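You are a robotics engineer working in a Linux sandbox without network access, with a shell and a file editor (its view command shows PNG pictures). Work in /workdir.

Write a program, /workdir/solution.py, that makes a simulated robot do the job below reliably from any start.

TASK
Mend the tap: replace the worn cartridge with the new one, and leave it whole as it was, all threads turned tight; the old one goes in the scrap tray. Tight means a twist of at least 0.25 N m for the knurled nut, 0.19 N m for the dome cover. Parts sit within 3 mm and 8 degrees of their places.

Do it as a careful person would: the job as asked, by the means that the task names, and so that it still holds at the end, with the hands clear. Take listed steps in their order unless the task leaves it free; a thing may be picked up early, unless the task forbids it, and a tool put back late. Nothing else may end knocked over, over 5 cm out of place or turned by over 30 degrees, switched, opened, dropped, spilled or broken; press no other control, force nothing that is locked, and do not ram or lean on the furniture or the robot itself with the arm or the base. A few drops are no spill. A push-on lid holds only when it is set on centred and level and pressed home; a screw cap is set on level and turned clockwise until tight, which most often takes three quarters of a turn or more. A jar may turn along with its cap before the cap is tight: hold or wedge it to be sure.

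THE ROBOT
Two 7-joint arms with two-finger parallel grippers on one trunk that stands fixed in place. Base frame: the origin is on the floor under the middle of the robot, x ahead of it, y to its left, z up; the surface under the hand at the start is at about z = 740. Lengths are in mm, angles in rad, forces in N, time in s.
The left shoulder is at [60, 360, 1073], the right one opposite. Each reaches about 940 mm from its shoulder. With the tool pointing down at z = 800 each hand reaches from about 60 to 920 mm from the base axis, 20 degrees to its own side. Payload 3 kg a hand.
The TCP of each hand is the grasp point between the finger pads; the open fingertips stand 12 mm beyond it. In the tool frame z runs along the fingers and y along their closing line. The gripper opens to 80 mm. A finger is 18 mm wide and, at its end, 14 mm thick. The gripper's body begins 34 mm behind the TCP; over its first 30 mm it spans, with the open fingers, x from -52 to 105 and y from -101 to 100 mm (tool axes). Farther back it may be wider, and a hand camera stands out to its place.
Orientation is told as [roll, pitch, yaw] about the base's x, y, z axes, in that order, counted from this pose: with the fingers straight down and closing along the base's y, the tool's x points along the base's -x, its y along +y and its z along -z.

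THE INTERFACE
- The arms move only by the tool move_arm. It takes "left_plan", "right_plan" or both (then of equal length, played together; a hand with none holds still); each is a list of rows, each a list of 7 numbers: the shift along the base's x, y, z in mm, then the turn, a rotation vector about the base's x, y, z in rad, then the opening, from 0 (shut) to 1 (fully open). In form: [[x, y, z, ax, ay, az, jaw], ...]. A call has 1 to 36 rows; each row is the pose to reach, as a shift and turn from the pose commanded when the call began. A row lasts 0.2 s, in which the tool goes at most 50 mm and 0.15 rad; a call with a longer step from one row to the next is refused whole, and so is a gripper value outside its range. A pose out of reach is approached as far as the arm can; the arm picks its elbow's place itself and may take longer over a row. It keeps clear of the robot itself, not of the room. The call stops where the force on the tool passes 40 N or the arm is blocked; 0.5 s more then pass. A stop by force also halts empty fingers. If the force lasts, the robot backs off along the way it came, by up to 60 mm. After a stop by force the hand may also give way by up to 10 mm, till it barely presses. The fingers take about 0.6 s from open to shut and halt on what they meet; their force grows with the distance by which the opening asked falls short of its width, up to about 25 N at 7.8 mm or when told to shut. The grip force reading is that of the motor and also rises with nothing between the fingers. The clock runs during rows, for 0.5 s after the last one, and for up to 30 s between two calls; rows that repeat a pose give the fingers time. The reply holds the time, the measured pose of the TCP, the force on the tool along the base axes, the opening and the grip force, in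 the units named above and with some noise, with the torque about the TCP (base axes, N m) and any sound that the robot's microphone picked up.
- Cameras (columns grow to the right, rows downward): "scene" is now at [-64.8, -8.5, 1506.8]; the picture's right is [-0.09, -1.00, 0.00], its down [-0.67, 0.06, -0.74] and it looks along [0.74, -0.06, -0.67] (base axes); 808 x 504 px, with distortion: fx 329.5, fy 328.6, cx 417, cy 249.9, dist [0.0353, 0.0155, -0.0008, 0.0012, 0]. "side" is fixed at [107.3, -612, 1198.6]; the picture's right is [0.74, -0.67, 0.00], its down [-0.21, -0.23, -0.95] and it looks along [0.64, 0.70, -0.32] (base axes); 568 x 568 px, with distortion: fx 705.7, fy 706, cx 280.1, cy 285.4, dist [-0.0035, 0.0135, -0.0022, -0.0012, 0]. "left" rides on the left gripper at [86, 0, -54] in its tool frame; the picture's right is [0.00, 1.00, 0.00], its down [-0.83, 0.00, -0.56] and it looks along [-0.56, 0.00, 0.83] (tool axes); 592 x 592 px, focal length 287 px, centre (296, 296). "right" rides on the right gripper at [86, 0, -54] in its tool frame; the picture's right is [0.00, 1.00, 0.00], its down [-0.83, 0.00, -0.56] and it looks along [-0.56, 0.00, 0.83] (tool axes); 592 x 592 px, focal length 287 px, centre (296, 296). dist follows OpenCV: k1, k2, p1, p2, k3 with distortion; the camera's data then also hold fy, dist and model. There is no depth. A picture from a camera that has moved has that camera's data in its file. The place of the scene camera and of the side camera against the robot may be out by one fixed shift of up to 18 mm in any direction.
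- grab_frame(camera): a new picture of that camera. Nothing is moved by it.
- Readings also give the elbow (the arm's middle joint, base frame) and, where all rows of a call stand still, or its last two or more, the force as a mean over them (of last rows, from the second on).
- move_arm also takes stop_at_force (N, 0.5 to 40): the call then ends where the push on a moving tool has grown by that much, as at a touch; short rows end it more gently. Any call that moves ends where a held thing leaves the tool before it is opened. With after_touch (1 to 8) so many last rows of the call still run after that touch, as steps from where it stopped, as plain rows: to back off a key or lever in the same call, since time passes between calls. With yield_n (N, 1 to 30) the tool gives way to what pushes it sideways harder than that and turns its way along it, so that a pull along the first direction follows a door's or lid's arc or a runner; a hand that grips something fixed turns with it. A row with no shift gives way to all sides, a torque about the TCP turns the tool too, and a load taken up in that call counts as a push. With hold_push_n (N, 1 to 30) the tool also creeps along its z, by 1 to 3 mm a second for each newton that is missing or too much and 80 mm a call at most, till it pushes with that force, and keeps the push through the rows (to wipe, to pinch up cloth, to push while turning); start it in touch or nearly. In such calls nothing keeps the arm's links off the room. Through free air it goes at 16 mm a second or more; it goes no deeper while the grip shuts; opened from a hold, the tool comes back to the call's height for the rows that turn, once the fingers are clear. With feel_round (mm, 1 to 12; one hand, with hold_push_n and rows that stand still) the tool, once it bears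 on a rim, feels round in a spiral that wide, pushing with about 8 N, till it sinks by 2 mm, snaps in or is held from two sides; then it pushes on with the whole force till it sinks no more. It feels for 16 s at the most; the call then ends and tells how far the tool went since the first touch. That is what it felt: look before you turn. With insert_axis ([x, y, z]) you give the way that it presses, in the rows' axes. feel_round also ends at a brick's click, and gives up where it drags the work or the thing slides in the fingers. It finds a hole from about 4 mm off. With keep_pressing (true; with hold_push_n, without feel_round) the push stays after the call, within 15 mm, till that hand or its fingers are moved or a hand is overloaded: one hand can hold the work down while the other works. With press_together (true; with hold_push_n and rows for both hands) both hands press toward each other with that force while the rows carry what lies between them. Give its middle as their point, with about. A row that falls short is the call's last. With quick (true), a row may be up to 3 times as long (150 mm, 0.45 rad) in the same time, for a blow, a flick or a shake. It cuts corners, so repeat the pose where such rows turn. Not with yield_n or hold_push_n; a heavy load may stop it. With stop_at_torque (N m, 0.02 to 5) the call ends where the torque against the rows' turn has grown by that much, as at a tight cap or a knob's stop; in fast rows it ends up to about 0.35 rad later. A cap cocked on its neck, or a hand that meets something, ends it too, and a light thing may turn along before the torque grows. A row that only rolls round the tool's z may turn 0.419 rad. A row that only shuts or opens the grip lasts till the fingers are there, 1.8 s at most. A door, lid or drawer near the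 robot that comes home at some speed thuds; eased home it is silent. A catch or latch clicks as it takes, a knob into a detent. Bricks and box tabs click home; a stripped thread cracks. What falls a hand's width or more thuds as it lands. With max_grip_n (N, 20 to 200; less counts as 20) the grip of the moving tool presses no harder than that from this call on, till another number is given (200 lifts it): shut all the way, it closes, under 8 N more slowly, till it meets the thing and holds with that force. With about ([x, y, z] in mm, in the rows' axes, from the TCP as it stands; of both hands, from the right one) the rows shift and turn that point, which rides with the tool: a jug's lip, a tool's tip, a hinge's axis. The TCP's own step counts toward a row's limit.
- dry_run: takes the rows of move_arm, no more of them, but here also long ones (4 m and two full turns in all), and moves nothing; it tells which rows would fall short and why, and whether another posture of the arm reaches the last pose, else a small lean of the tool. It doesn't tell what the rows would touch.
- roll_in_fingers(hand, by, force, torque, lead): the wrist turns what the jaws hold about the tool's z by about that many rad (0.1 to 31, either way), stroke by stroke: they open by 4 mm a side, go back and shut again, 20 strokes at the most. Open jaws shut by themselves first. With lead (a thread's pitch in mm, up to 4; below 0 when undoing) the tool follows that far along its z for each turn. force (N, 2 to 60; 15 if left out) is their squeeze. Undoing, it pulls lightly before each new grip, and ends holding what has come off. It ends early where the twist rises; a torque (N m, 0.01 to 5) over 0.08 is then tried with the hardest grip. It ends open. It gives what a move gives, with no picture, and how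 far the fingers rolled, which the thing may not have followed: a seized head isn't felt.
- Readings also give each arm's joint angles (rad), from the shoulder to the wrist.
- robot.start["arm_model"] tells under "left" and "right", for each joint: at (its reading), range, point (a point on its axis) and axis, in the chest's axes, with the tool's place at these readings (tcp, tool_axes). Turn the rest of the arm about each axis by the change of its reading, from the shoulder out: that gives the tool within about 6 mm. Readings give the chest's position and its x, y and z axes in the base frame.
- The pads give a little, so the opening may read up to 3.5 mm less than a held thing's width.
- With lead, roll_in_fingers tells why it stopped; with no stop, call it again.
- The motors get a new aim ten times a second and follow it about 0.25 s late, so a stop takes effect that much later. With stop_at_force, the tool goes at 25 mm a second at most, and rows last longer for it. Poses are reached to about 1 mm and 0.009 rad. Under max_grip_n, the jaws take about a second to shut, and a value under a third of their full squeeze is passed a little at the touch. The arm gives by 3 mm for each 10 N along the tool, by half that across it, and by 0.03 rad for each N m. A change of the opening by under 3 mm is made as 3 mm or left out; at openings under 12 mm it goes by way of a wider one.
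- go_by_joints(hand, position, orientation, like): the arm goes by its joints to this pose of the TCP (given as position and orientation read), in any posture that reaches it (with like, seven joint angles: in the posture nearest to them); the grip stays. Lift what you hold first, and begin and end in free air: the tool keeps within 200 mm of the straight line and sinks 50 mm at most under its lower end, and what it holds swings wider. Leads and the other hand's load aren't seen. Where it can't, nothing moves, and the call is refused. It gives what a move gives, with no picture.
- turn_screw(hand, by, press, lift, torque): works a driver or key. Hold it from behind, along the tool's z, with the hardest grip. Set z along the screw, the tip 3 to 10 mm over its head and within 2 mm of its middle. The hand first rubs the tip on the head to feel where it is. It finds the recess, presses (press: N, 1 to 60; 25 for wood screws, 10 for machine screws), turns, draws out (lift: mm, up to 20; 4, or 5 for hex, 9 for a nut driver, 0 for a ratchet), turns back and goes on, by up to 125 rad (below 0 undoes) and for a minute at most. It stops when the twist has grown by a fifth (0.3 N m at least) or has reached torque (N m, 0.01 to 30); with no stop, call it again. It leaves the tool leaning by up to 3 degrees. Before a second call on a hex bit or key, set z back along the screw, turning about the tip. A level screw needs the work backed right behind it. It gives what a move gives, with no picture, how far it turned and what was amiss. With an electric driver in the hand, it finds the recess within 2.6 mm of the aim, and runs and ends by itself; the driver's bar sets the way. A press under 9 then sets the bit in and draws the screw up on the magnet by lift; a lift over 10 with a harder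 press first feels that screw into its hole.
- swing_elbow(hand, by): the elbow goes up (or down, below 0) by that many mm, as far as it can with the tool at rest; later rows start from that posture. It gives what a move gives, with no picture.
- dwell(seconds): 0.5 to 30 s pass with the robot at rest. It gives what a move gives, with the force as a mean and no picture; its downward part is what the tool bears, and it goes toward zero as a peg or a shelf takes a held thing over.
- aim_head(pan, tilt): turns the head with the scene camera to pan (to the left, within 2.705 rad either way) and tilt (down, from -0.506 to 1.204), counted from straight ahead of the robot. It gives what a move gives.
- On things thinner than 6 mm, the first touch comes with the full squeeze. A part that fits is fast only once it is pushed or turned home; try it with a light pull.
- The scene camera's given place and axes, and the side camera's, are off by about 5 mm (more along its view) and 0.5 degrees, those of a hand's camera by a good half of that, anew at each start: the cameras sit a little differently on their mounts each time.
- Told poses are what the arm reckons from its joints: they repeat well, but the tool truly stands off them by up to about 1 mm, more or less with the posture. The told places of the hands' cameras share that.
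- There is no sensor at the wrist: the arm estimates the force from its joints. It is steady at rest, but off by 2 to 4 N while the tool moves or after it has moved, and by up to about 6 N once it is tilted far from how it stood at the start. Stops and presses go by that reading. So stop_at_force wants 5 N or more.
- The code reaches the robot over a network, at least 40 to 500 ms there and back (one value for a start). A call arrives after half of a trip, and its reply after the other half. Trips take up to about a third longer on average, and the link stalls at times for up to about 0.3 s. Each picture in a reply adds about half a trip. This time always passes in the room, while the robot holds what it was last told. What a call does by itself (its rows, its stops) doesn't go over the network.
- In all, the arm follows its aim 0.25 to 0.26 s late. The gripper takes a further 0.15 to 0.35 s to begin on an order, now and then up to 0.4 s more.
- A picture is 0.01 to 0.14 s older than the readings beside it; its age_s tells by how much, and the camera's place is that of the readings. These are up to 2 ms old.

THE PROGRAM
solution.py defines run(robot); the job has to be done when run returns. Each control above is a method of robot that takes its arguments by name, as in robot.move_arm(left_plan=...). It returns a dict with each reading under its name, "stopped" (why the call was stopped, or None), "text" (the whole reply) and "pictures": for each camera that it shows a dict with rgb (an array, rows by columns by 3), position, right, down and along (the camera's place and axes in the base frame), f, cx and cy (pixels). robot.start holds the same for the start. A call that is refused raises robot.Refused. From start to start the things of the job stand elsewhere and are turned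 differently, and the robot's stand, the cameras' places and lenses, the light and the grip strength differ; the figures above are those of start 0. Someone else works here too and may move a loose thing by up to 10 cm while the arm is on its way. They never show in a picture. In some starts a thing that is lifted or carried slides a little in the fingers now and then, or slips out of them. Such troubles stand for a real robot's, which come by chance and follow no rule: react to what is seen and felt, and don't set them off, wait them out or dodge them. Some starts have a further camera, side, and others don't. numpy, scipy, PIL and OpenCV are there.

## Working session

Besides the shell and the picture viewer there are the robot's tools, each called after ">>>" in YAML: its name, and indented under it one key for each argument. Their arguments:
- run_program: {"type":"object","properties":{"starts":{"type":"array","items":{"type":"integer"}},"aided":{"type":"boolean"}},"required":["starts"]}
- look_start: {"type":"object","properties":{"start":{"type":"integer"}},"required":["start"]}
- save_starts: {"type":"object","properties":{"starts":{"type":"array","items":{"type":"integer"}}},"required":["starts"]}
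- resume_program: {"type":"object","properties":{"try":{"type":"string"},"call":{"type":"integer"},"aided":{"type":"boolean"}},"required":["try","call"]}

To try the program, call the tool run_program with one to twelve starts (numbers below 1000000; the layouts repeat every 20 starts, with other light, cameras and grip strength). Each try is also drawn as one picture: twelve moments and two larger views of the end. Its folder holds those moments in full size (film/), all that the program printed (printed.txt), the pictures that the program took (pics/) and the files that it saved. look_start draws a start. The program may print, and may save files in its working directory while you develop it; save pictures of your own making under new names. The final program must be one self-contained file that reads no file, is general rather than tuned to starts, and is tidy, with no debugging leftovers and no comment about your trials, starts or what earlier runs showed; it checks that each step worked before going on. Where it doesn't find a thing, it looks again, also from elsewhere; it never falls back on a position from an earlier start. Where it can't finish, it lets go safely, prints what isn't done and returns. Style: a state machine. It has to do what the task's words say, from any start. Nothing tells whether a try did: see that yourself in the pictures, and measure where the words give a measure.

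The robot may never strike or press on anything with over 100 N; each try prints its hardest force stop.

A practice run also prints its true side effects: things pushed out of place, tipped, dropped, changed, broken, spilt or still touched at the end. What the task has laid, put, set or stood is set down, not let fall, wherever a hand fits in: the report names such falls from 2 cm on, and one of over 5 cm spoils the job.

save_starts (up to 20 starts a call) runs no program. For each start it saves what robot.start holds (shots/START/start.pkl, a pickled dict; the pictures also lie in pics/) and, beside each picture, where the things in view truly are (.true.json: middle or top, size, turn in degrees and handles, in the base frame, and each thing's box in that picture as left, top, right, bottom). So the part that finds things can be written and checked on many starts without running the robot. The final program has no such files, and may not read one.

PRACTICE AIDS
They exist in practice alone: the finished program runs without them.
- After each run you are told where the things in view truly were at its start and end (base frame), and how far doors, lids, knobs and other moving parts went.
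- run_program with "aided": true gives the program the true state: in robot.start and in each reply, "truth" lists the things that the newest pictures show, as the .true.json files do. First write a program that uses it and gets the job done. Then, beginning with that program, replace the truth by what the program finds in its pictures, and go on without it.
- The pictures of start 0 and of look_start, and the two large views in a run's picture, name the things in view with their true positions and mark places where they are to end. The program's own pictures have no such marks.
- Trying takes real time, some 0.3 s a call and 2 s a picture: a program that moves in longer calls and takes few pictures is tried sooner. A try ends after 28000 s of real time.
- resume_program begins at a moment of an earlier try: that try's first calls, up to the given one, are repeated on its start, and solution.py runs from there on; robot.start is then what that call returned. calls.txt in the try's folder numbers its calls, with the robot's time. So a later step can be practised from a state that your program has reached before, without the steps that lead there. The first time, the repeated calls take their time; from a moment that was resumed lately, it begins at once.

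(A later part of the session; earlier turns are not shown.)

```bash
cd /workdir; sed -n 330,760p src/p4_job.py
```

```text
                return pose
        return None

    def two_views(self, part, point):
        """Views of a point from two sides, both clear of the tap."""
        self.reach_for(point)
        toward_tap = np.arctan2(*(self.tap.position - point)[1::-1])
        yaw = toward_tap if 20 < apart(point, self.tap.position) < 200 else self.arm.easy_yaw(point)
        return [self.look_for(part, point, 20, yaw=yaw + turn) for turn in (-1.1, 1.1)]

    def measure_on_tap(self, part):
        """The pose of a part that has fallen back on to the tap, squarely or not; or None."""
        views = self.two_views(part, self.tap.position)
        pose = find_on_stem(views, self.tap) if part is LEVER else find_seated(views, part, self.stack, self.tap)
        if pose:
            return pose
        pose = find_askew(views, part, self.seat_pose(part).along(part.middle + 27).position, 27)
        return None if pose and self.is_seated(part, pose) else pose

    def is_seated(self, part, pose):
        """Whether a part at this pose sits on the tap as it would just before it is fastened."""
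        x, y, z = self.seat_pose(part).inward(pose.position)
        return part is not LEVER and np.hypot(x, y) < 4 and z < 12 and pose.tilt < 0.15

    def locate_tray(self):
        for point in self.search_points(self.tray):
            for _ in range(2):
                self.reach_for(point)
                pose = find_tray(self.look_down(point, 20, 30), at_height(point, self.board), 250)
                if pose is None:
                    break
                self.tray, seen_at = pose, point
                point = pose.position
                if apart(point, seen_at) < 120:
                    return
        raise Trouble('the scrap tray is not to be found')

    def free_spots(self, arms):
        """Places for the part that these arms reach, the best first: roomy, near, and back from the front edge."""
        taken = cKDTree(self.obstacles(self.part)[:, :2])
        busy = self.tray.position if self.tray else self.tap.position
        wanted = HANDLE_LENGTH + 10 if self.part is LEVER else 68
        ranked = []
        for place in lattice(np.arange(0, 190, 20), span(380, 20)):
            point = self.tap.outward(place)
            room, stretch = taken.query(point[:2])[0], max(arm.stretch(point) for arm in arms)
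            if room > 58 and stretch < EASY_REACH - 20 and not (self.tray and self.in_tray(point)):
                ranked.append((apart(point, self.tap.position) - 0.3 * apart(point, busy) + 0.5 * stretch
                               + 1.5 * max(0, 460 - min(arm.stretch(point) for arm in arms))
                               + 8 * max(0, wanted - room) + 150 * (abs(place[1]) < 170)
                               + 2 * max(0, place[0] - 120), point))
        return [point for _, point in sorted(ranked, key=lambda entry: entry[0])]

    def free_spot(self, arms):
        """The best of those places that is seen to be bare."""
        view = None
        for point in self.free_spots(arms):
            patch = point + np.vstack([ring(radius, 0, 24)[:, :3] for radius in (8, 20, 32, 44)])
            if not (view and apart(point, view.camera.position) < 170
                    and view.shows(view.project(patch), 5).all()):
                view = self.look_down(point, 20, 20)
            if view.made_of('beige', patch).mean() > 0.97:
                return point
        raise Trouble('there is no free place on the board')

    # ---- states: getting to know the place

    def find_tap(self):
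        for view in self.first_views():
            centre = np.array([600.0, 0.0, self.board])
            view.tint -= view.usual_tint(centre + lattice(span(200, 10), span(450, 10)))
            guess = find_tap(view, self.stack, centre, 380)
            if guess is None or guess[0][0] < 0.3:
                continue
            self.use(self.nearest_arm(guess[1].position))
            self.travel(at_height(guess[1].position, self.board + 310), 0.0, FULL_OPENING)
            found = find_tap(self.white_balanced(guess[1].position), self.stack, guess[1].position, 150)
            if found and found[0][0] > 0.45:
                self.tap = found[1]
                return State.MEASURE
        raise Trouble('the tap is not to be found')

    def first_views(self):
        """Views to search for the tap in: from where the cameras are, then from over the table."""
        for arm in self.arms:
            yield arm.look()
        yield View(self.robot.grab_frame(camera='scene')['pictures']['scene'], False)
        for point in lattice((620, 480), (150, -150, 400, -400), (self.board + 380,)):
            self.use(self.nearest_arm(point))
            self.travel(point, 0.0, FULL_OPENING)
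            yield self.arm.look()

    def views_round_tap(self):
        """Views of the tap from all round, and its rough pose."""
        arm = self.arm
        middle = arm.easy_yaw(self.tap.position)
        self.look_down(self.tap.position, 0, 110, yaw=middle)
        views = [self.white_balanced(self.tap.position)]
        found = find_tap(views[0], self.stack, self.tap.position, 120)
        if not found or found[0][0] < 0.4:
            raise Trouble('the tap does not look as it should')
        over = at_height(found[1].position, self.board + 230)
        over += max(0.0, arm.stretch(over) - 720) * unit(at_height(arm.shoulder - over, 0))
        for yaw in middle + np.array([1.8, 0.6, -0.6, -1.8]):
            self.travel(over + 40 * heading(yaw), yaw)
            views.append(arm.look())
        return views, Pose(at_height(found[1].position, self.board), found[1].axes)

    def fit_camera(self, views, rough, height_spread):
        """Find how the working arm's camera sits on its hand, and the tap's pose with it."""
        shape = tap_shape(self.stack)
        mount, pose = calibrate(views, shape, rough, height_spread)
        if np.median([match(view, shape, pose)[0] for view in views]) < 0.5:
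            raise Trouble('the views of the tap do not agree')
        self.arm.mount, self.arm.calibrated, self.tap = mount, True, pose

    def measure(self):
        """Calibrate the camera on the tap, and feel how high the board is."""
        views, rough = self.views_round_tap()
        self.fit_camera(views, rough, 10)
        self.board = self.tap.position[2]
        spot = self.free_spot([self.arm]) + FINGERTIP * UP
        stance = self.best_stance([(0, Stance(spot, yaw)) for yaw in span(np.pi, 0.2)], 0, self.board)
        if stance is None:
            raise Trouble('there is no room to feel for the board')
        self.hover(stance, 14, opening=0)
        if not self.feel_down(spot - 12 * UP, 1.0, 6):
            raise Trouble('the board is not where it seemed to be')
        self.board = self.arm.pose.position[2] - FINGERTIP
        self.arm.shift(30, opening=FULL_OPENING)
        self.fit_camera(views, Pose(at_height(self.tap.position, self.board), self.tap.axes), 0.3)
        self.measured = True
        return State.FIND_KIT

    def find_kit(self):
        self.locate(NEW)
        self.locate_tray()
        return State.CHOOSE

    def choose(self):
        """Decide which part is next."""
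        if self.astray:
            return State.CHECK_PLACE
        if WORN in self.stack:
            self.part = self.stack[-1]
            return State.TAKE_OFF
        if self.stack and self.stack[-1] not in self.fastened:
            self.part = self.stack[-1]
            return State.FASTEN
        if not self.scrapped or len(self.stack) < len(MENDED):
            self.part = MENDED[len(self.stack)] if self.scrapped else WORN
            return State.PICK_UP
        return State.WITHDRAW

    def stretch_to_goal(self, arm):
        return arm.stretch(self.tray_point(arm) if self.part is WORN else self.tap.position)

    def reaches_goal(self, arm):
        return self.stretch_to_goal(arm) < EASY_REACH

    def choose_arm(self, start):
        """Take the arm for the part at this point.  True if it also reaches where the part is to go."""
        able = [arm for arm in self.arms if self.reaches_goal(arm) and arm.stretch(start) < EASY_REACH]
        self.use(min(able, default=self.nearest_arm(start),
                     key=lambda arm: max(arm.stretch(start), self.stretch_to_goal(arm)) - 30 * arm.calibrated))
        self.reach_for(start)
        return bool(able)

    def tray_point(self, arm):
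        """A place on the tray's floor: its middle, or a little nearer where that is far from this arm."""
        middle = self.tray.position
        nearer = np.clip(arm.stretch(middle) - EASY_REACH + 30, 0, 20)
        return self.ground(middle + nearer * unit(at_height(arm.shoulder - middle, 0)))

    def choose_spot(self, one_arm):
        """Where the part is to be put down: the tray, a place aside, or one for the other arm to go on from."""
        if not one_arm:
            return self.free_spot(self.arms)
        return None if self.part is WORN else self.free_spot([self.arm])

    # ---- holding

    @property
    def foot(self):
        """The middle of the held part's foot."""
        return self.arm.pose.outward(self.held.position)

    @property
    def holds_foot(self):
        """Whether the held part is the wrong way round in the hand."""
        return self.held.tilt > np.pi / 2 + 0.3

    def grip(self, **options):
        """Shut the fingers on the part."""
        self.arm.set_fingers(0, **options)
        widest = max(self.part.diameters) if self.astray else self.part.width
        if not self.part.width - 4 < self.arm.opening < widest + 3:
            self.let_go()
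            raise Trouble(f'the fingers did not close on the {self.part.name}')

    def let_go(self):
        self.arm.set_fingers(max(self.part.width, self.arm.opening) + 12)
        self.held = None

    def check_grip(self):
        if self.arm.opening < min(self.part.diameters) - 5:
            raise Slip(f'the {self.part.name} is no longer in the fingers')

    def look_at_held(self):
        """Measure how the part sits in the fingers; True if it sits well enough to be fitted."""
        self.check_grip()
        pose = find_held(self.arm.look(), self.part, self.arm.pose, self.held)
        if pose is None:
            return False
        self.held = pose
        x, _, z = pose.along(self.part.grip).position
        return pose.tilt < 0.06 and abs(x) < 5 and -5 < z < 2.5

    def lower_round(self, point):
        """Bring the open fingers down round the part, with the TCP to this point."""
        if self.feel_down(point, 4, 10):
            raise Trouble(f'something is in the way of the fingers at the {self.part.name}')

    def lower_round_seated(self, yaw, higher=0.0):
        """Bring the open fingers down round the part on the tap."""
        part = self.part
        point = self.seat_pose(part).along(part.grip + higher).position
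        top = self.board + max(seated.seat + seated.height for seated in self.stack)
        self.hover(Stance(point, yaw), top + FINGERTIP + 6 - point[2], part.width + 16)
        self.lower_round(point)

    def lever_yaw(self):
        """A yaw at which the fingers take the hub of the lever on the tap, clear of its handle."""
        return self.arm.wrist_yaw(self.tap.yaw + 0.7 * self.arm.outer_side, self.tap.position)

    def lift(self, pose):
        """Lift the gripped part from this pose till it is clear.  If it sticks, it is left there."""
        arm, part, start = self.arm, self.part, self.arm.aim.position
        self.held, self.astray = pose.seen_from(arm.pose), True
        rise = 12.0
        if apart(pose.position, self.tap.position) < 45:
            top = self.board + max([COLLAR_HEIGHT] + [below.seat + below.height for below in self.stack])
            rise = max(rise, top + 6 - pose.outward(part.shape.cloud)[:, 2].min())
        if all(arm.move(start + rise * UP, step=5, stop_at_force=11) for _ in range(3)):
            self.feel_down(start, 2, 8)
            self.let_go()
            self.loose[part] = pose
            raise Trouble(f'the {part.name} sticks')
        self.loose.pop(part, None)

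    # ---- states: taking the tap apart

    def take_off(self):
        part = self.part
        self.spot = self.choose_spot(self.choose_arm(self.tap.position))
        arm = self.arm
        if part is LEVER:
            yaw = self.lever_yaw()
        else:
            yaw = arm.easy_yaw(self.tap.position) - (STROKE / 2 if part.turns else arm.wrist_middle)
        self.look_at_tap(yaw)
        self.lower_round_seated(yaw, 0.0 if part in self.tight else PITCH * part.turns + self.proud)
        self.fastened.discard(part)
        if part is LEVER:
            arm.go(lean=-0.35)
            with self.block_held_down():
                self.pull_off()
        elif part.turns:
            self.unscrew()
        else:
            self.grip(max_grip_n=200)
        self.stack.pop()
        self.proud = 0.0
        self.lift(Pose(arm.pose.position - part.grip * UP, self.tap.axes))
        self.look_at_held()
        return State.PUT_DOWN

    @contextmanager
    def block_held_down(self):
        """Meanwhile the other hand presses on a corner of the block, if it reaches there."""
        helper, = (arm for arm in self.arms if arm is not self.arm)
        side = -helper.outer_side
        corner = self.tap.outward([70, 85 * side, BLOCK_HEIGHT + FINGERTIP])
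        outward = 150 * side * self.tap.axes[:, 1]
        yaw = helper.wrist_yaw(self.tap.yaw - side * np.pi / 2, corner)
        way = [corner + outward + 130 * UP, corner + outward + 45 * UP, corner + 45 * UP, corner + 4 * UP]
        if not helper.can_reach(Stance(corner, yaw), way[2][2]):
            yield
            return
        come = []
        try:
            for point in way:
                come.append(point)
                helper.go(point, yaw, opening=0)
            helper.move(corner - 8 * UP, step=1.2)
            yield
        finally:
            for point in come[-2::-1]:
                helper.move(point)
            helper.move(self.rest_place(helper), 0.0, opening=FULL_OPENING)

    def pull_off(self):
        """Pull the lever straight up, harder step by step, till it lets go of the stem."""
        arm = self.arm
        self.grip(max_grip_n=200)
        height, force = arm.pose.position[2], arm.push
        arm.listen()
        for _ in range(8):
            arm.shift(2.5, step=1.5)
            if arm.heard('pop') or (arm.pose.position[2] > height + 5 and arm.push > force - 5):
                return
            if arm.pose.position[2] > height + 5:
                break
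        arm.move(at_height(arm.aim.position, height), step=1.5)
        self.let_go()
        raise Trouble('the lever does not come off')

    def unscrew(self):
        """Turn the part left stroke by stroke, pulling lightly, till it comes off its thread."""
        arm, part = self.arm, self.part
        lowest = self.seat_pose(part).along(part.grip).position
        first_yaw, climb = arm.yaw, PITCH * STROKE / (2 * np.pi)
        for _ in range(3 * part.turns + 6):
            self.grip(max_grip_n=200)
            start, height = arm.aim.position, arm.pose.position[2]
            if part in self.tight:
                self.tight.discard(part)
                arm.shift(climb, yaw=first_yaw + STROKE, turn=0.2)
            else:
                arm.shift(3.0)
                stopped = arm.shift(climb, yaw=first_yaw + STROKE, turn=0.4, stop_at_torque=0.5)
                if stopped or arm.pose.position[2] > height + 2.0:
                    if not arm.shift(6, step=2, stop_at_force=8) and arm.pose.position[2] > height + 6:
                        return
            risen = start[2] - lowest[2] + climb * (arm.yaw - first_yaw) / STROKE
            arm.move(lowest + min(risen, PITCH * part.turns) * UP)
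            self.let_go()
            arm.move(yaw=first_yaw, turn=0.4)
        raise Trouble(f'the {part.name} does not come off its thread')

    # ---- states: moving loose parts

    def touch_point(self, ground, axes):
        """Where the TCP is when a hand with these axes has the held part standing on this point."""
        part = Pose(np.zeros(3), axes).times(self.held)
        lowest = part.outward(self.part.whole.cloud)[:, 2].min()
        return ground - at_height(part.along(self.part.waist).position, lowest)

    def landings(self, ground):
        """(cost, stance) of the ways to set the held part down here: the squarer on one end, the better."""
        axis = self.held.axes[:, 2] * (-1 if self.holds_foot else 1)
        pitch = np.arctan2(axis[0], axis[2])
        most = np.clip(-pitch, -MOST_LEAN, MOST_LEAN)
        taken, load = cKDTree(self.obstacles(self.part)[:, :2]), self.held.outward(self.part.whole.cloud)
        for lean in np.linspace(0, most, 1 + round(abs(most) / 0.05)):
            for yaw in span(np.pi, 0.2):
                axes = hand_axes(yaw, lean)
                point = self.touch_point(ground, axes)
                room = taken.query(Pose(point, axes).outward(load)[:, :2])[0].min()
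                if room > 10 and (lean == 0 or point[2] - ground[2] > hand_depth(axes, 0) + 0.5):
                    yield 300 * abs(lean + pitch) - min(room, 50), Stance(point, yaw, lean)

    def put_down(self):
        arm, part = self.arm, self.part
        if self.spot is None:
            self.locate_tray()
        ground = self.tray_point(arm) if self.spot is None else self.spot
        stance = self.best_stance(self.landings(ground), part.width + 12, ground[2])
        if stance is None:
            raise Trouble(f'there is no room to put the {part.name} down')
        self.hover(stance, 45)
        self.look_at_held()
        touch = self.touch_point(ground, arm.aim.axes)
        arm.go(at_height(touch, arm.aim.position[2]))
        if not self.feel_down(touch + 6 * UP, 3, 8):
            self.feel_down(touch - 8 * UP, 1.2, 6)
        self.check_grip()
        if arm.pose.position[2] > touch[2] + 8:
            raise Trouble(f'something is in the way under the {part.name}')
        self.loose[part], self.retakes = arm.pose.times(self.held), 0
        self.let_go()
        self.rise()
        return State.CHECK_PLACE

    def check_place(self):
        """See where a part has come to rest that was put down or has slipped."""
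        part = self.part
        if part is WORN and apart(self.loose[part].position, self.tray.position) < 150:
            self.locate_tray()
        pose = self.locate(part)
        middle = pose.along(part.waist).position
        if self.is_seated(part, pose):
            del self.loose[part]
            self.stack.append(part)
            self.proud = pose.position[2] - self.seat_pose(part).position[2] - PITCH * part.turns
        elif part is WORN and self.in_tray(middle) and middle[2] < self.board + 55:
            if self.retakes:
                self.retakes -= 1
                return State.PICK_UP
            self.scrapped = True
        elif not self.stands_on_board(pose):
            return State.PICK_UP
        self.astray = False
        return State.CHOOSE

    def grips(self, pose, opening, floor):
        """(cost, stance) of the ways to take a part across its waist: the more along its axis, the better."""
        part = self.part
        level = np.arctan2(pose.axes[2, 1], pose.axes[2, 0])
        for spin, angle, _ in lattice(level + span(np.pi, np.pi / 16)[1:], span(np.pi, np.pi / 22)[1:]):
            axes, from_foot = pose.axes @ turned(spin) @ pitched(angle), abs(angle) > np.pi / 2
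            if axes[2, 2] < np.cos(MOST_LEAN + 0.02):
                continue
            point = pose.along(2 * part.waist - part.grip if from_foot else part.grip).position
            point += 3 * abs(np.sin(angle)) * axes[:, 2]
            point[2] = max(point[2], floor + hand_depth(axes, opening) + 1.4)
            if (np.linalg.norm(point - pose.along(part.waist).position) < 12.5
                    and self.clear_of_handle(Pose(point, axes).seen_from(pose))):
                off_axis = np.pi - abs(angle) + 0.4 if from_foot else abs(angle)
                yield 100 * off_axis + 60 * abs(axes[2, 1]), Stance.of(Pose(point, axes))

    def clear_of_handle(self, hand):
        """Whether the fingers can shut at this pose in the part's frame without meeting a handle."""
        return self.part is not LEVER or clearance(HANDLE, hand, LEVER.width) > 2

    def fitting_grips(self, pose):
        """The upright grips on a standing part from which the wrist can turn it the right way for the tap."""
        point, easy = pose.along(self.part.grip).position, self.arm.easy_yaw(self.tap.position)
        for turn in span(0.6, 0.3) if self.part is LEVER else span(np.pi, 0.2):
            if not self.part.key:
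                yield 0, Stance(point, turn)
```

```bash
cd /workdir; sed -n 760,1140p src/p4_job.py
```

```text
                yield 0, Stance(point, turn)
            elif abs(wrapped(self.tap.yaw + turn - easy)) < self.arm.wrist_play - 0.1:
                # With the camera over the tap, the part should hang beside it or in front of it.
                yield 20 * max(0, -np.cos(turn)), Stance(point, pose.yaw + turn)

    def floor_and_top(self, pose):
        """The heights between which the part lies at this pose."""
        heights = pose.outward(self.part.whole.cloud)[:, 2]
        return max(heights.min(), self.ground(pose.along(self.part.waist).position)[2]), heights.max()

    def pick_up(self):
        """Take a loose part: to fit it if it can go straight to the tap, else to put it somewhere better."""
        part = self.part
        pose = self.loose[part] if self.astray else self.locate(part)
        finder, opening, stance = self.arm, part.width + 20, None
        one_arm = self.choose_arm(pose.position)
        if self.arm is not finder:
            pose = self.locate(part)
        floor, top = self.floor_and_top(pose)
        if one_arm and part is not WORN and not self.astray and self.stands_on_board(pose):
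            stance = self.best_stance(self.fitting_grips(pose), opening, self.board)
        to_fit = stance is not None
        self.spot = pose.position if to_fit else self.choose_spot(one_arm)
        stance = stance or self.best_stance(self.grips(pose, opening, floor), opening, floor)
        if stance is None:
            return State.DRAG
        self.hover(stance, top + FINGERTIP + 9 - stance.point[2], opening)
        seen = recheck(self.arm.look(), part.shape_at(pose), pose)
        if seen is None:
            raise Trouble(f'the {part.name} is no longer where it was')
        moved = at_height(seen.position - pose.position, 0)
        self.arm.go(self.arm.aim.position + moved)
        self.lower_round(stance.point + moved)
        self.grip(max_grip_n=200)
        self.lift(seen)
        if self.look_at_held() and to_fit:
            return State.SEAT
        return State.HAND_OVER if self.holds_foot else State.PUT_DOWN

    def way_to_room(self, middle, floor):
        """The level shift by which a part gets farthest from what stands round it, on a way that is free."""
        obstacles = self.obstacles(self.part)
        taken = cKDTree(obstacles[obstacles[:, 2] > floor + 2, :2])

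        def merit(shift):
            room = taken.query((middle + np.linspace(0, 1, 6)[:, None] * shift)[:, :2])[0]
            return room.sum() - 50 * max(0, room[0] - room.min())

        return max((DRAG_LENGTH * heading(yaw) for yaw in span(np.pi, 0.2)), key=merit)

    def drag_holds(self, pose):
        """(cost, stance) of the ways to draw a part along: the lever by its handle, others by their top."""
        crown = at_height(pose.along(self.part.middle).position, pose.outward(self.part.shape.cloud)[:, 2].max())
        for lean in span(MOST_LEAN, 0.17):
            if self.part is LEVER:
                for x, turn, _ in lattice((55, 85), (0, np.pi)):
                    yield 20 * abs(lean), Stance(pose.outward([x, 0, 15 + 0.155 * x]), pose.yaw + turn, lean)
            else:
                for yaw in span(np.pi, 0.2):
                    tip = hand_axes(yaw, lean) @ [-9 * np.sign(lean), 0, -FINGERTIP]
                    yield 20 * abs(lean), Stance(crown - 4 * UP - tip, yaw, lean)

    def drag(self):
        """Where the fingers cannot get round a part, draw it into the open."""
        arm, part = self.arm, self.part
        pose, self.astray = self.loose[part], True
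        (floor, top), opening = self.floor_and_top(pose), 36 if part is LEVER else 0
        holds = list(self.drag_holds(pose))
        for _, stance in holds:
            stance.point[2] = max(stance.point[2], floor + hand_depth(stance.axes, opening) + 1.4)
        stance = self.best_stance([hold for hold in holds if hold[1].point[2] < top + 10], opening, floor)
        if stance is None:
            raise Trouble(f'there is no room for the hand at the {part.name}')
        self.hover(stance, top + FINGERTIP + 9 - stance.point[2], opening)
        if part is LEVER:
            self.lower_round(stance.point)
            arm.set_fingers(0)
        elif self.feel_down(stance.point - 8 * UP, 1.2, 6):
            arm.shift(-3.0)
        shift = self.way_to_room(pose.along(part.middle).position, floor)
        arm.move(arm.aim.position + shift, step=4, stop_at_force=22)
        arm.set_fingers(opening)
        self.loose[part] = Pose(pose.position + shift, pose.axes)
        self.rise()
        return State.CHECK_PLACE

    def meeting(self, giver, taker):
        """Stances of two hands that face each other, the taker's with its usual grip on the held part."""
        part, offer = self.part, self.held.inverse()
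        fingers = offer.outward(hand_cloud(part.width + 12))
        takes = [Pose(part.grip * UP, turned(spin)) for spin in span(np.pi, np.pi / 12)[1:]]
        middle = min(self.tap.outward(MEETING_PLACES), key=lambda point: abs(point[1]))
        level = Rotation.from_rotvec([-taker.outer_side * np.pi / 2, 0, 0]).as_matrix()
        obstacles, ranked = self.obstacles(part), []
        for take in filter(self.clear_of_handle, takes):
            room = clearance(fingers, take, part.width + 16)
            for roll in span(np.pi, np.pi / 6)[1:] if room > 4 else ():
                poses = [Pose(middle, level @ turned(roll)).times(hand) for hand in (offer, take)]
                if all(clearance(obstacles, pose, FULL_OPENING) > 15 for pose in poses):
                    stances = [Stance.of(pose) for pose in poses]
                    for arm, stance in zip((giver, taker), stances):
                        stance.yaw = arm.wrist_yaw(stance.yaw, middle)
                    ranked.append((sum((stance.yaw + 0.4 * arm.outer_side) ** 2
                                       for arm, stance in zip((giver, taker), stances)) - room / 3, stances))
        for _, (offered, taken) in sorted(ranked, key=lambda entry: entry[0])[:30]:
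            if giver.can_reach(offered, middle[2]) and taker.can_reach(taken, middle[2]):
                return offered, taken
        return None

    def hand_over(self):
        """Turn a part the right way up: the other hand takes it from its top."""
        giver, part = self.arm, self.part
        taker, = (arm for arm in self.arms if arm is not giver)
        self.rise()
        stances = self.meeting(giver, taker)
        if stances is None:
            return State.PUT_DOWN
        offered, taken = stances
        self.travel(offered.point, offered.yaw)
        giver.go(lean=offered.lean, cant=offered.cant)
        self.check_grip()
        taker.go(taken.point + 170 * taken.axes[:, 2], taken.yaw, opening=part.width + 16)
        try:
            taker.go(lean=taken.lean, cant=taken.cant)
            taker.go(taken.point + 45 * taken.axes[:, 2], step=20)
            if all(taker.move(taken.point, step=4, stop_at_force=10) for _ in range(2)):
                raise Trouble(f'the other hand does not get round the {part.name}')
            taker.set_fingers(0, max_grip_n=200)
            if abs(taker.opening - part.width) > 4:
                taker.set_fingers(part.width + 16)
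                raise Trouble(f'the other hand has not got the {part.name}')
            held = giver.pose.times(self.held).seen_from(taker.pose)
            self.let_go()
            self.arm, self.held = taker, held
        finally:
            self.back_off(giver if self.arm is taker else taker)
            self.arm.go(lean=0.0, cant=0.0)
        self.look_at_held()
        self.spot = self.choose_spot(self.reaches_goal(taker))
        return State.PUT_DOWN

    def back_off(self, arm):
        """Draw an empty hand back along its fingers, and take it to its resting place."""
        arm.move(arm.aim.along(60).position, step=8)
        arm.move(arm.aim.along(110).position)
        arm.move(lean=0.0, cant=0.0)
        arm.move(self.rest_place(arm), 0.0)
        arm.untwist()

    # ---- states: putting the tap together

    def fitting_yaw(self):
        arm = self.arm
        if self.part.key:
            return arm.wrist_yaw(self.tap.yaw - self.held.yaw, self.tap.position)
        return arm.easy_yaw(self.tap.position) + STROKE / 2

    def seat(self):
        """Lower the held part into its place on the tap."""
        arm, part = self.arm, self.part
        entry = self.board + (NEW.seat + NEW.height if self.stack else COLLAR_HEIGHT)
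        home = self.board + part.seat + PITCH * part.turns + (1 if part is LEVER else 0)
        for _ in range(3):
            self.look_at_tap(self.fitting_yaw() if part.key else self.tap.yaw + arm.outer_side * np.pi / 2)
            self.travel(self.tap.position, self.fitting_yaw())
            arm.go(at_height(self.tap.position, entry + 8 - self.held.position[2]), step=15)
            if not self.look_at_held():
                raise Trouble(f'the {part.name} has slid in the fingers')
            self.centre_over_tap(entry + 2.5)
            arm.listen()
            if self.sink(home):
                self.stack.append(part)
                self.astray = False
                return State.FASTEN
            arm.move(at_height(arm.aim.position, entry + 8 - self.held.position[2]), step=5)
        raise Trouble(f'the {part.name} does not go into its place')

    def centre_over_tap(self, height):
        arm = self.arm
        yaw = self.fitting_yaw()
        arm.move(at_height(self.tap.position, height) - hand_axes(yaw) @ self.held.position, yaw, step=3)
        for _ in range(3):
            miss = at_height(self.tap.position - self.foot, 0)
            if np.linalg.norm(miss) < 0.4:
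                break
            arm.move(arm.aim.position + 0.5 * miss)

    def sink(self, home):
        """Lower the part till its foot is at this height, feeling for the way where it catches."""
        arm = self.arm
        for attempt in range(4):
            arm.shift(home - 2.5 - self.foot[2], step=1.5, stop_at_force=8)
            self.check_grip()
            if self.foot[2] < home + 1.8:
                return True
            if attempt < 3 and self.is_blocked():
                arm.feel_in(3)
        return False

    def fasten(self):
        part, caught = self.part, True
        if part.turns:
            self.screw_on()
        elif part is LEVER:
            caught = self.press_home()
        else:
            self.let_go()
        self.rise()
        if not (caught and self.sits_home(part)):
            print(f'The {part.name} is not home; it comes off again.')
            return State.TAKE_OFF
        if part is NEW:
            self.straighten()
        self.fastened.add(part)
        self.proud = 0.0
        return State.CHOOSE

    def sits_home(self, part):
        """Whether the part is seen at the height and the yaw of its place."""
        view = self.look_at_tap()
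        wanted = self.seat_pose(part)
        rough = keyed([view], part, wanted) if part is LEVER else wanted
        fitted = refine([view], part.whole, rough, [0.3, 0.3, 3, 0, 0, 0.1 * bool(part.key)])
        (edges, _), seen = best_of((match(view, part.whole, pose), pose) for pose in (wanted, fitted))
        return (edges > 0.35 and abs(seen.position[2] - wanted.position[2]) < (5.5 if part is NEW else 2.0)
                and abs(wrapped(seen.yaw - wanted.yaw)) < 0.09)

    def straighten(self):
        """Turn the seated cartridge to the middle of its play, so that its stem stands square for the lever."""
        arm = self.arm
        for _ in range(3):
            askew = stem_turn(self.look_at_tap(), self.seat_pose(NEW))
            if abs(askew) < STEM_PLAY:
                return
            self.lower_round_seated(arm.yaw)
            self.grip(max_grip_n=200)
            arm.move(yaw=arm.yaw - askew, rest=1)
            self.let_go()

    def released_twist(self):
        """Let go, and tell the twist that the fingers had on the part."""
        holding = self.arm.twist
        self.let_go()
        return holding - self.arm.twist

    def screw_on(self):
        """Run the part down its thread, then turn it tight."""
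        arm, part = self.arm, self.part
        first_yaw = arm.easy_yaw(self.tap.position) + STROKE / 2
        lowest = self.tap.position + (part.seat + part.grip) * UP
        if not self.held:
            self.look_at_tap(first_yaw)
            self.lower_round_seated(first_yaw, 2.0)
            self.grip()
        left, snug, enough = arm.pose.position[2] - lowest[2], False, []
        for _ in range(3 * part.turns + 20):
            if snug:
                twist = self.tighten()
                if twist > TWIST_MARGIN * part.tight:
                    enough.append(twist)
                if twist > END_TWIST or len(enough) == 6:   # weak fingers may slide before that twist
                    print(f'The {part.name} is tight at {max(enough):.2f} N m.')
                    self.tight.add(part)
                    return
                snug = twist > 0.12 or bool(enough)
            else:
                snug = self.run_down()
                left -= PITCH * (first_yaw - arm.yaw) / (2 * np.pi)
            arm.move(lowest + max(left, 0.5) * UP)
            if not snug:
                arm.move(yaw=first_yaw, turn=0.4)
            self.grip(max_grip_n=200 if snug else 20)
        self.let_go()
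        raise Trouble(f'the {part.name} does not get tight')

    def run_down(self):
        """One stroke to the right with a light grip; True if the thread seems to be at its end."""
        arm = self.arm
        arm.shift(-1.5, max_grip_n=20)
        stopped = arm.shift(-PITCH * STROKE / (2 * np.pi), yaw=arm.yaw - STROKE, turn=0.3, stop_at_torque=0.35)
        return self.released_twist() > 0.15 or bool(stopped)

    def tighten(self):
        """Turn on by small steps, pressing down so that the tap stays put.  Returns the twist."""
        arm = self.arm
        arm.shift(-2.0)
        idle = arm.twist
        for _ in range(4):
            arm.move(yaw=arm.yaw - 0.02)
            if arm.twist - idle > END_TWIST:
                break
        return self.released_twist()

    @property
    def snapped(self):
        """Whether the lever was heard to snap on, and not to pop off since."""
        return self.arm.heard('snap', 'pop') == 'snap'

    def press_home(self):
        """Press the lever on till it has snapped and stays under a light pull; True if it does."""
        arm = self.arm
        if self.held:
            self.let_go()
        for pull in (2.0, 1.5, 1.5, 1.5):
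            self.press_lever()
            if self.snapped and self.bears_pull(pull):
                return True
            print('The lever has not caught; it is pressed again.')
            arm.listen()
        return False

    def press_lever(self):
        """Press on the lever's hub with the shut fingertips, harder step by step."""
        arm = self.arm
        top = self.tap.position + (LEVER.seat + 28 + FINGERTIP) * UP
        self.travel(top, arm.yaw, 0)
        arm.go(top + 3 * UP, step=10)
        for _ in range(14):
            if arm.shift(-2, step=1, rest=1) or (self.snapped and arm.push > FIRM_PRESS):
                break
        arm.move(top + 20 * UP, step=4)

    def bears_pull(self, pull):
        """Whether the lever stays on its stem while the hand tries to rise with it by so much."""
        arm = self.arm
        self.lower_round_seated(self.lever_yaw())
        self.grip(max_grip_n=200)
        height = arm.pose.position[2]
        arm.shift(pull, step=1, rest=1)
        risen = arm.pose.position[2] - height
        arm.shift(-pull)
        self.let_go()
        self.rise()
        return risen < 0.5 and self.snapped

    # ---- states: mishaps and ending

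    def free_hand(self):
        """Open the fingers unless they carry a part, and rise."""
        arm = self.arm
        arm.adopt_pose()
        if self.held and self.slipped and self.part not in self.stack:
            self.loose[self.part] = Pose(self.ground(self.foot) + 18 * UP, TOPPLED).along(-self.part.middle)
            self.retakes = 2
        if self.slipped or self.part in self.stack:
            self.held = None
        self.slipped = False
        if not self.held and arm.opening_asked == 0:
            arm.set_fingers(arm.opening + 14)
        self.rise()

    def recover(self):
        self.free_hand()
        if not self.measured:
            return State.FIND_TAP
        if self.held:
            self.spot = self.free_spot([self.arm])
            return State.PUT_DOWN
        return State.CHOOSE if self.tray else State.FIND_KIT

    def give_up(self):
        """Set down what the hand still carries."""
        self.free_hand()
        if self.held:
            ground = next(iter(self.free_spots([self.arm])), self.ground(self.foot))
            self.travel(ground, self.arm.wrist_yaw(self.arm.yaw, ground))
            self.feel_down(self.touch_point(ground, self.arm.aim.axes) - 8 * UP, 2, 8)
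            self.let_go()
        return State.WITHDRAW

    def withdraw(self):
        self.use(self.arm)
        self.travel(self.rest_place(self.arm), 0.0, FULL_OPENING)
        return State.END


def run(robot):
    Job(robot).run()
```

```bash
cd /workdir; cat dev/hooks.py; cat dev/lib.py; cat dev/x5.py; cat /tmp/f110.py; cat /tmp/track.py
```

```text
# ===================== dev hooks (not part of the final program) =====================
import pickle, time, traceback, builtins
_LOG=open('log.txt','w'); _J=[None]; _CALLS=[0]; _T={}; _NOW=[0]; _NP=[0]
def log(*a): builtins.print('%4d %6.1f'%(_CALLS[0],_NOW[0]),*a,file=_LOG,flush=True)
def print(*a): log('PRINT',*a); builtins.print('[%d %.0fs]'%(_CALLS[0],_NOW[0]),*a)
np.set_printoptions(precision=1,suppress=True,linewidth=200)
_TN={'lever':'mixer lever','tap':'old mixer tap','tray':'scrap tray'}
def _tp(name):
    t=_T.get(_TN.get(name,name))
    if not t: return None
    c=np.array(t['centre'],float); a=np.radians(t['yaw']-90)
    c=c-heading(a)*{'lever':39.3,'new cartridge':1.5,'worn cartridge':1.5,'tap':64}.get(name,0); c[2]=t['foot_top_z'][0]; return c,a,t['tilt'],t['_t']
def _err(name,p):
    t=_tp(name)
    if p is None: return 'None (truth %s)'%(t and (t[0],t[2]),)
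    s='%s yaw %.1f tilt %.1f'%(p.position,np.degrees(p.yaw),np.degrees(p.tilt))
    return s if t is None else s+' ERR %s %.1f truetilt %s%s'%(p.position-t[0],np.degrees(wrapped(p.yaw-t[1])),t[2],' stale' if t[3]<_NOW[0]-.01 else '')
class _Spy:
    def __init__(s,r): s.r=r; s.start=r.start; s.Refused=r.Refused
    def __getattr__(s,n):
        f=getattr(s.r,n)
        def g(**k):
            _CALLS[0]+=1; r=f(**k); _NOW[0]=r.get('time_s',_NOW[0])
            if n=='grab_frame':
                for t in r.get('truth') or []:
                    o=_T.get(t['name']); j=_J[0]
                    if o and 'centre' in t and np.linalg.norm(np.subtract(o['centre'],t['centre']))>6 and not (j.part and t['name'].endswith(j.part.name)) and 'shorts' not in t['name']: log('TRUTH MOVED',t['name'],o['centre'],o.get('yaw'),'->',t['centre'],t.get('yaw'),t.get('tilt'))
                    _T[t['name']]=dict(t,_t=_NOW[0])
                j=_J[0]; cam=k['camera']; a=[a for a in j.arms if a.side==cam]
                pickle.dump({'truth':r.get('truth'),'cam':cam,'mount':a[0].mount if a else None,'tint':a[0].board_tint if a else None,'hand':(a[0].pose.position,a[0].pose.axes) if a else None,'part':j.part and j.part.name,'stack':[p.name for p in j.stack],'held':j.held and (j.held.position,j.held.axes),'tap':j.tap and (j.tap.position,j.tap.axes)},open('m%03d.pkl'%_CALLS[0],'wb'))
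                log('   picture',cam)
            elif n=='dry_run':
                if 'every row is in reach' not in r['text']: log('   dry',r['text'][:230].replace('\n',' '))
            else:
                h=k.get('hand') or ('left' if 'left_plan' in k else 'right'); rows=k.get(h+'_plan')
                extra=[l[:110] for l in r['text'].split('\n') if not l.startswith(('left_','right_','time_s','chest','head pan','stops so','left joints','right joints'))]
                log('  ',n[:4],h[0],len(rows or []),np.array(rows[-1][:3]) if rows else '','%.2f'%rows[-1][5] if rows else '',{a:b for a,b in k.items() if 'plan' not in a} or '','->',r[h+'_position'],r[h+'_orientation'],'F',r[h+'_force'],'Mz',r[h+'_moment'][2],'op',r[h+'_opening'],r[h+'_grasp_force'],extra or '',*(['J',np.array(r[h+'_joint angles'])] if JOINTS else []))
            return r
        return g
def _wrap(cls,name,after=None,before=None):
    f=getattr(cls,name)
    def g(s,*a,**k):
        if before: before(s,*a)
        r=f(s,*a,**k)
        if after: after(s,r,*a)
        return r
    setattr(cls,name,g)
def _snap(s,n):
    log('STATE',n,s.part and s.part.name,s.arm.side)
    d={k:v for k,v in vars(s).items() if k not in('robot','arms','arm','bad_stances')}
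    def enc(v):
        if isinstance(v,Part): return ('P',v.name)
        if isinstance(v,Stance): return ('V',None)
        if isinstance(v,Pose): return ('O',v.position,v.axes)
        if isinstance(v,(list,set)): return ('L' if isinstance(v,list) else 'S',[enc(x) for x in v])
        if isinstance(v,dict): return ('D',[(enc(a),enc(b)) for a,b in v.items()])
        return ('V',v)
    pickle.dump({'state':n,'job':enc(d),'arm':s.arms.index(s.arm),'arms':[enc({k:v for k,v in vars(a).items() if k not in('robot','reply')}) for a in s.arms],'replies':[{k:v for k,v in a.reply.items() if k!='pictures'} for a in s.arms]},open('s%03d.pkl'%_CALLS[0],'wb'))
for _s in State:
    if _s is not State.END: _wrap(Job,_s.name.lower(),before=lambda s,n=_s.name:_snap(s,n))
_wrap(Job,'look_at_tap',lambda s,r,*a:log('TAP',_err('tap',s.tap),np.round(match(r,tap_shape(s.stack),s.tap),2).tolist()))
_wrap(Job,'fit_camera',lambda s,r,*a:log('CAL',s.arm.side,s.arm.mount[:3],s.arm.mount[3:]*1000,'board %.1f'%s.board,_err('tap',s.tap),[round(match(v,tap_shape(s.stack),s.tap)[0],2) for v in a[0]]))
_wrap(Job,'locate',lambda s,r,p:log('LOCATE',p.name,_err(p.name,r)))
_wrap(Job,'locate_tray',lambda s,r:log('TRAY',_err('tray',s.tray)))
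_wrap(Job,'free_spot',lambda s,r,*a:log('SPOT',r))
_wrap(Job,'look_at_held',lambda s,r:log('HELD',s.part.name,r,s.held.outward(s.part.grip*UP),'tilt %.1f'%np.degrees(s.held.tilt),'|',_err(s.part.name,s.arm.pose.times(s.held))))
_wrap(Job,'best_stance',lambda s,r,*a:log('STANCE',r and (r.point,round(r.yaw,2),round(r.lean,2),round(r.cant,2))))
_fa=find_askew
def find_askew(views,part,*a):
    p=_fa(views,replace(part,likeness=-9),*a)
    if p is None: log('ASKEW colour',part.name); return None
    q,c=np.mean([match(v,part.all_round+part.key if part.key else part.all_round,p) for v in views],axis=0)
    log('ASKEW %.2f %.2f'%(q,c),part.name,'tilt %.0f'%np.degrees(p.tilt),'mid',p.along(part.height/2).position,'| truth',*[v for k,v in _T.get(_TN.get(part.name,part.name),{}).items() if k in('centre','tilt')]); return p if q+.4*c>part.likeness else None
_fr=find_resting; _fs=find_seated
def find_resting(view,part,*a):
    r=_fr(view,part,*a); log('LEADS',[(round(w),*m[:2].round().astype(int).tolist()) for w,m in r[:4]],'| truth',_T.get(_TN.get(part.name,part.name),{}).get('centre')); return r
def find_seated(views,part,*a):
    r=_fs(views,part,*a); log('SEATED',part.name,_err(part.name,r)); return r
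_wrap(Arm,'untwist',lambda s,r:log('UNTWIST',s.side,s.reading('joint angles')),lambda s:log('TWISTED',s.side,s.reading('joint angles')))
_wrap(Job,'released_twist',lambda s,r:log('TWIST %.2f'%r))
_wrap(Job,'sink',lambda s,r,h:log('SINK',r,'foot',s.foot-at_height(s.tap.position,h)))
_st=stem_turn
def stem_turn(view,seat):
    r=_st(view,seat); log('STEM %.1f true %s'%(np.degrees(r),(_T['new cartridge']['yaw']-_T['old mixer tap']['yaw']) if 'new cartridge' in _T else None)); return r
_wrap(Job,'bears_pull',lambda s,r,p:log('PULL',p,r,repr(s.arm.sounds)))
def run(robot):
    t0=time.process_time(); spy=_Spy(robot); first=State.FIND_TAP
    if RESUME:
        spy.start=dict(robot.start,**{k:v for k,v in RESUME['replies'][RESUME['arm']].items() if k not in robot.start}); spy.start.setdefault('arm_model',RESUME['model'])
    job=_J[0]=Job(spy)
    if RESUME:
        def dec(v):
            t=v[0]
            if t=='P': return {p.name:p for p in (LEVER,DOME,NUT,WORN,NEW)}[v[1]]
            if t=='O': return Pose(v[1],v[2])
            if t in 'LS': return (list if t=='L' else set)(dec(x) for x in v[1])
            if t=='D': return {dec(a):dec(b) for a,b in v[1]}
            return v[1]
        job.measured=True; vars(job).update(dec(RESUME['job'])); job.arm=job.arms[RESUME['arm']]; first=State[RESUME['state']]; _CALLS[0]=RESUME['call']
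        for a,d,r in zip(job.arms,RESUME['arms'],RESUME['replies']): vars(a).update(dec(d)); a.reply=r; vars(a).pop('spin',0)
    try:
        if EXPERIMENT: first=EXPERIMENT(job,first)
        if first: job.run(first)
    except Exception: print(traceback.format_exc()[-900:])
    log('END cpu %.0f'%(time.process_time()-t0))
RESUME=None; EXPERIMENT=None; JOINTS=False
import glob,pickle,time,json,sys
for _f in sorted(glob.glob('/workdir/src/p[0-9]*.py')): exec(compile(open(_f).read(),_f,'exec'),globals())
np.set_printoptions(precision=2,suppress=True,linewidth=170)
PARTS={'lever':LEVER,'dome':DOME,'nut':NUT,'worn':WORN,'new':NEW}
TN={'lever':'mixer lever','dome':'dome cover','nut':'knurled nut','worn':'worn cartridge','new':'new cartridge','tray':'scrap tray','tap':'old mixer tap'}
def tpose(truth,k):
    t={t['name']:t for t in truth}[TN[k]]; c=np.array(t['centre'],float); a=np.radians(t['yaw']-90)
    c=c-heading(a)*{'lever':39.3,'new':1.5,'worn':1.5,'tap':64}.get(k,0); c[2]=t['foot_top_z'][0]; return Pose(c,turned(a))
def load(f,mount=np.zeros(6),tint=np.zeros(2)):
    d=pickle.load(open(f[:-4]+'.pkl','rb')); v=View(dict(d['pic'],rgb=cv2.imread(f[:-4]+'.png')[:,:,::-1].copy()),True,mount,tint); v.d=d; v.name=f; v.truth=d['truth']
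    v.hand=Pose(np.array(d['pos']),Rotation.from_euler('xyz',d['ori']).as_matrix()); return v
def draw(v,shape,pose,h=150,sc=1.5,txt=''):
    im=cv2.resize(v.rgb,None,fx=sc,fy=sc,interpolation=cv2.INTER_CUBIC)
    E=shape.seen_from(pose.inward(v.camera.position)).edges; U=v.project(pose.outward(E[:,:3]))
    for u in U:
        if np.abs(u).max()<2000: cv2.circle(im,tuple(((u+.5)*sc-.5).round().astype(int)),1,(0,255,0),-1)
    c=np.clip((np.median(U,0)*sc).astype(int),0,int(500*sc)); im=cv2.copyMakeBorder(im,h,h,h,h,0)[c[1]:c[1]+2*h,c[0]:c[0]+2*h].copy()
    cv2.putText(im,txt,(3,12),0,0.4,(255,255,0),1); return im
def sheet(ims,cols,f='/workdir/v/m1.png'):
    ims=list(ims)
    while len(ims)%cols: ims.append(ims[0]*0)
    cv2.imwrite(f,np.vstack([np.hstack(ims[i:i+cols]) for i in range(0,len(ims),cols)])[:,:,::-1])
def diff(p,t): return np.r_[p.position-t.position,np.degrees(wrapped(p.yaw-t.yaw))]
import os
BYNAME={p.name:p for p in (LEVER,DOME,NUT,WORN,NEW)}
def shot(run,call):
    """view of the picture taken at this call of a dev run"""
    run=run if '/' in run else '/workdir/runs/'+run
    m=pickle.load(open('%s/m%03d.pkl'%(run,call),'rb'))
    calls=sorted(int(os.path.basename(f)[1:-4]) for f in glob.glob(run+'/m[0-9]*.pkl'))
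    files=sorted(f for f in glob.glob(run+'/pics/*.png') if not os.path.basename(f).startswith('000_'))
    files.sort(key=lambda f:int(os.path.basename(f).split('_')[0])); f=[files[calls.index(call)+len(files)-len(calls)]]
    pic=json.load(open(f[0][:-4]+'.json')); pic['rgb']=cv2.imread(f[0])[:,:,::-1].copy()
    v=View(pic,m['cam']!='scene',m['mount'] if m['mount'] is not None else np.zeros(6),m['tint'] if m['tint'] is not None else np.zeros(2))
    v.m=m; v.truth=m['truth']; v.file=f[0]; v.stack=[BYNAME[n] for n in m['stack']]; v.tap=m['tap'] and Pose(*m['tap']); v.hand=m['hand'] and Pose(*m['hand']); v.held=m['held'] and Pose(*m['held']); v.part=BYNAME.get(m['part'])
    return v
def calls_of(run): return sorted(int(os.path.basename(f)[1:-4]) for f in glob.glob('/workdir/runs/'+run+'/m[0-9]*.pkl'))
class Rec:
    """pictures of a clean (no hooks) run, with the camera calibrated again"""
    def __init__(s,run):
        s.R='/workdir/runs/%s/pics/'%run; s.n=int(run.split('start')[1]); full=[WORN,NUT,DOME,LEVER]
        s.names=sorted([int(f.split('_')[0]) for f in os.listdir(s.R) if f.endswith('left.png') and not f.startswith('000')])
        pos=[s.pic(n)['position'] for n in s.names[:14]]; k=[i for i in range(2,9) if np.linalg.norm(np.subtract(pos[i],pos[i-1]))<1][0]
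        T={}
        for f in glob.glob('/workdir/shots/%d/pics/*.true.json'%(s.n%20)):
            j=json.load(open(f))
            for t in (j if isinstance(j,list) else j.get('things',j)):
                if 'centre' in t: T[t['name']]=t
        s.truth=list(T.values()); tap=tpose(s.truth,'tap'); tap.position[2]=752.2; s.cal=s.names[k:k+5]
        s.mount=np.zeros(6); s.tint=np.zeros(2); s.tint=s.view(s.cal[0]).usual_tint(tap.position+lattice(np.arange(-200,60,10),span(420,10)))
        s.mount,s.tap=calibrate([s.view(n) for n in s.cal],tap_shape(full),tap,.3)
    def pic(s,n):
        p=json.load(open(s.R+'%03d_left.json'%n)); p['rgb']=cv2.imread(s.R+'%03d_left.png'%n)[:,:,::-1].copy(); return p
    def view(s,n): return View(s.pic(n),True,s.mount,s.tint)
# fault injection: drops at random moments of carries
def _exp(job,first):
    rng=np.random.default_rng(int(abs(sum(job.robot.start['left_position']))*1000+abs(sum(job.robot.start['right_position']))*7)+SEED)
    left=Counter({p:1 for p in (LEVER,DOME,NUT,WORN,NEW) if rng.random()<RATE}); busy=[False]
    mv=Arm.move
    def move(arm,to=None,yaw=None,**o):
        if not busy[0] and job.held and arm is job.arm and to is not None and left[job.part]>0 and job.part not in job.stack and 'turn' not in o and np.linalg.norm(to-arm.aim.position)>20 and rng.random()<0.3:
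            left[job.part]-=1; busy[0]=True
            try:
                sh=rng.uniform(.3,1); p=arm.aim.position+sh*(to-arm.aim.position)
                mv(arm,p,**{k:v for k,v in o.items() if k in('step','stop_at_force')})
                tilt=np.zeros(2)
                if p[2]>job.board+195 and rng.random()<.6:
                    tilt=rng.normal(0,.35,2).clip(-.45,.45); mv(arm,lean=tilt[0],cant=tilt[1])
                mv(arm,opening=arm.opening+10,rest=2); job.robot.dwell(seconds=1) if 0 else None
                mv(arm,lean=0.,cant=0.) if tilt.any() else None
                print('INJECT',job.part.name,'at',job.tap.inward(p),'tilt',np.round(tilt,2).tolist())
            finally: busy[0]=False
            raise Slip('injected')
        return mv(arm,to,yaw,**o)
    Arm.move=move
    return first
EXPERIMENT=_exp; SEED=3; RATE=0.45
exec(open('/workdir/dev/lib.py').read())
r=Rec('052_start110'); part=replace(LEVER,likeness=-9); ims=[]
for pair in ((149,154),(187,190)):
    vs=[r.view(n) for n in pair]; print([np.round(v.camera.position) for v in vs])
    for mid in ([730,125,772],[735,115,765]):
        t0=time.time(); p=find_askew(vs,part,np.array(mid,float),15); sh=LEVER.all_round+LEVER.key
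        print(pair,p.along(LEVER.middle).position,np.round(p.axes[:,2],2),np.round(p.axes[:,0],2),[round(match(v,sh,p)[0],2) for v in vs],round(support(vs,sh,p)),round(time.time()-t0,1))
        ims+=[draw(v,sh,p,h=180,sc=2.5) for v in vs]
sheet(ims,4)
exec(open('/workdir/dev/lib.py').read())
r=sys.argv[1]; R='/workdir/runs/%s/pics/'%r
names=sorted([f[:-4] for f in os.listdir(R) if f.endswith('left.png') and not f.startswith('000')],key=lambda n:int(n.split('_')[0]))
for n in names[int(sys.argv[2]):int(sys.argv[3])]:
    p=json.load(open(R+n+'.json')); print(n,np.round(p['position']),np.round(p['along'],2),p.get('time_s'))
```

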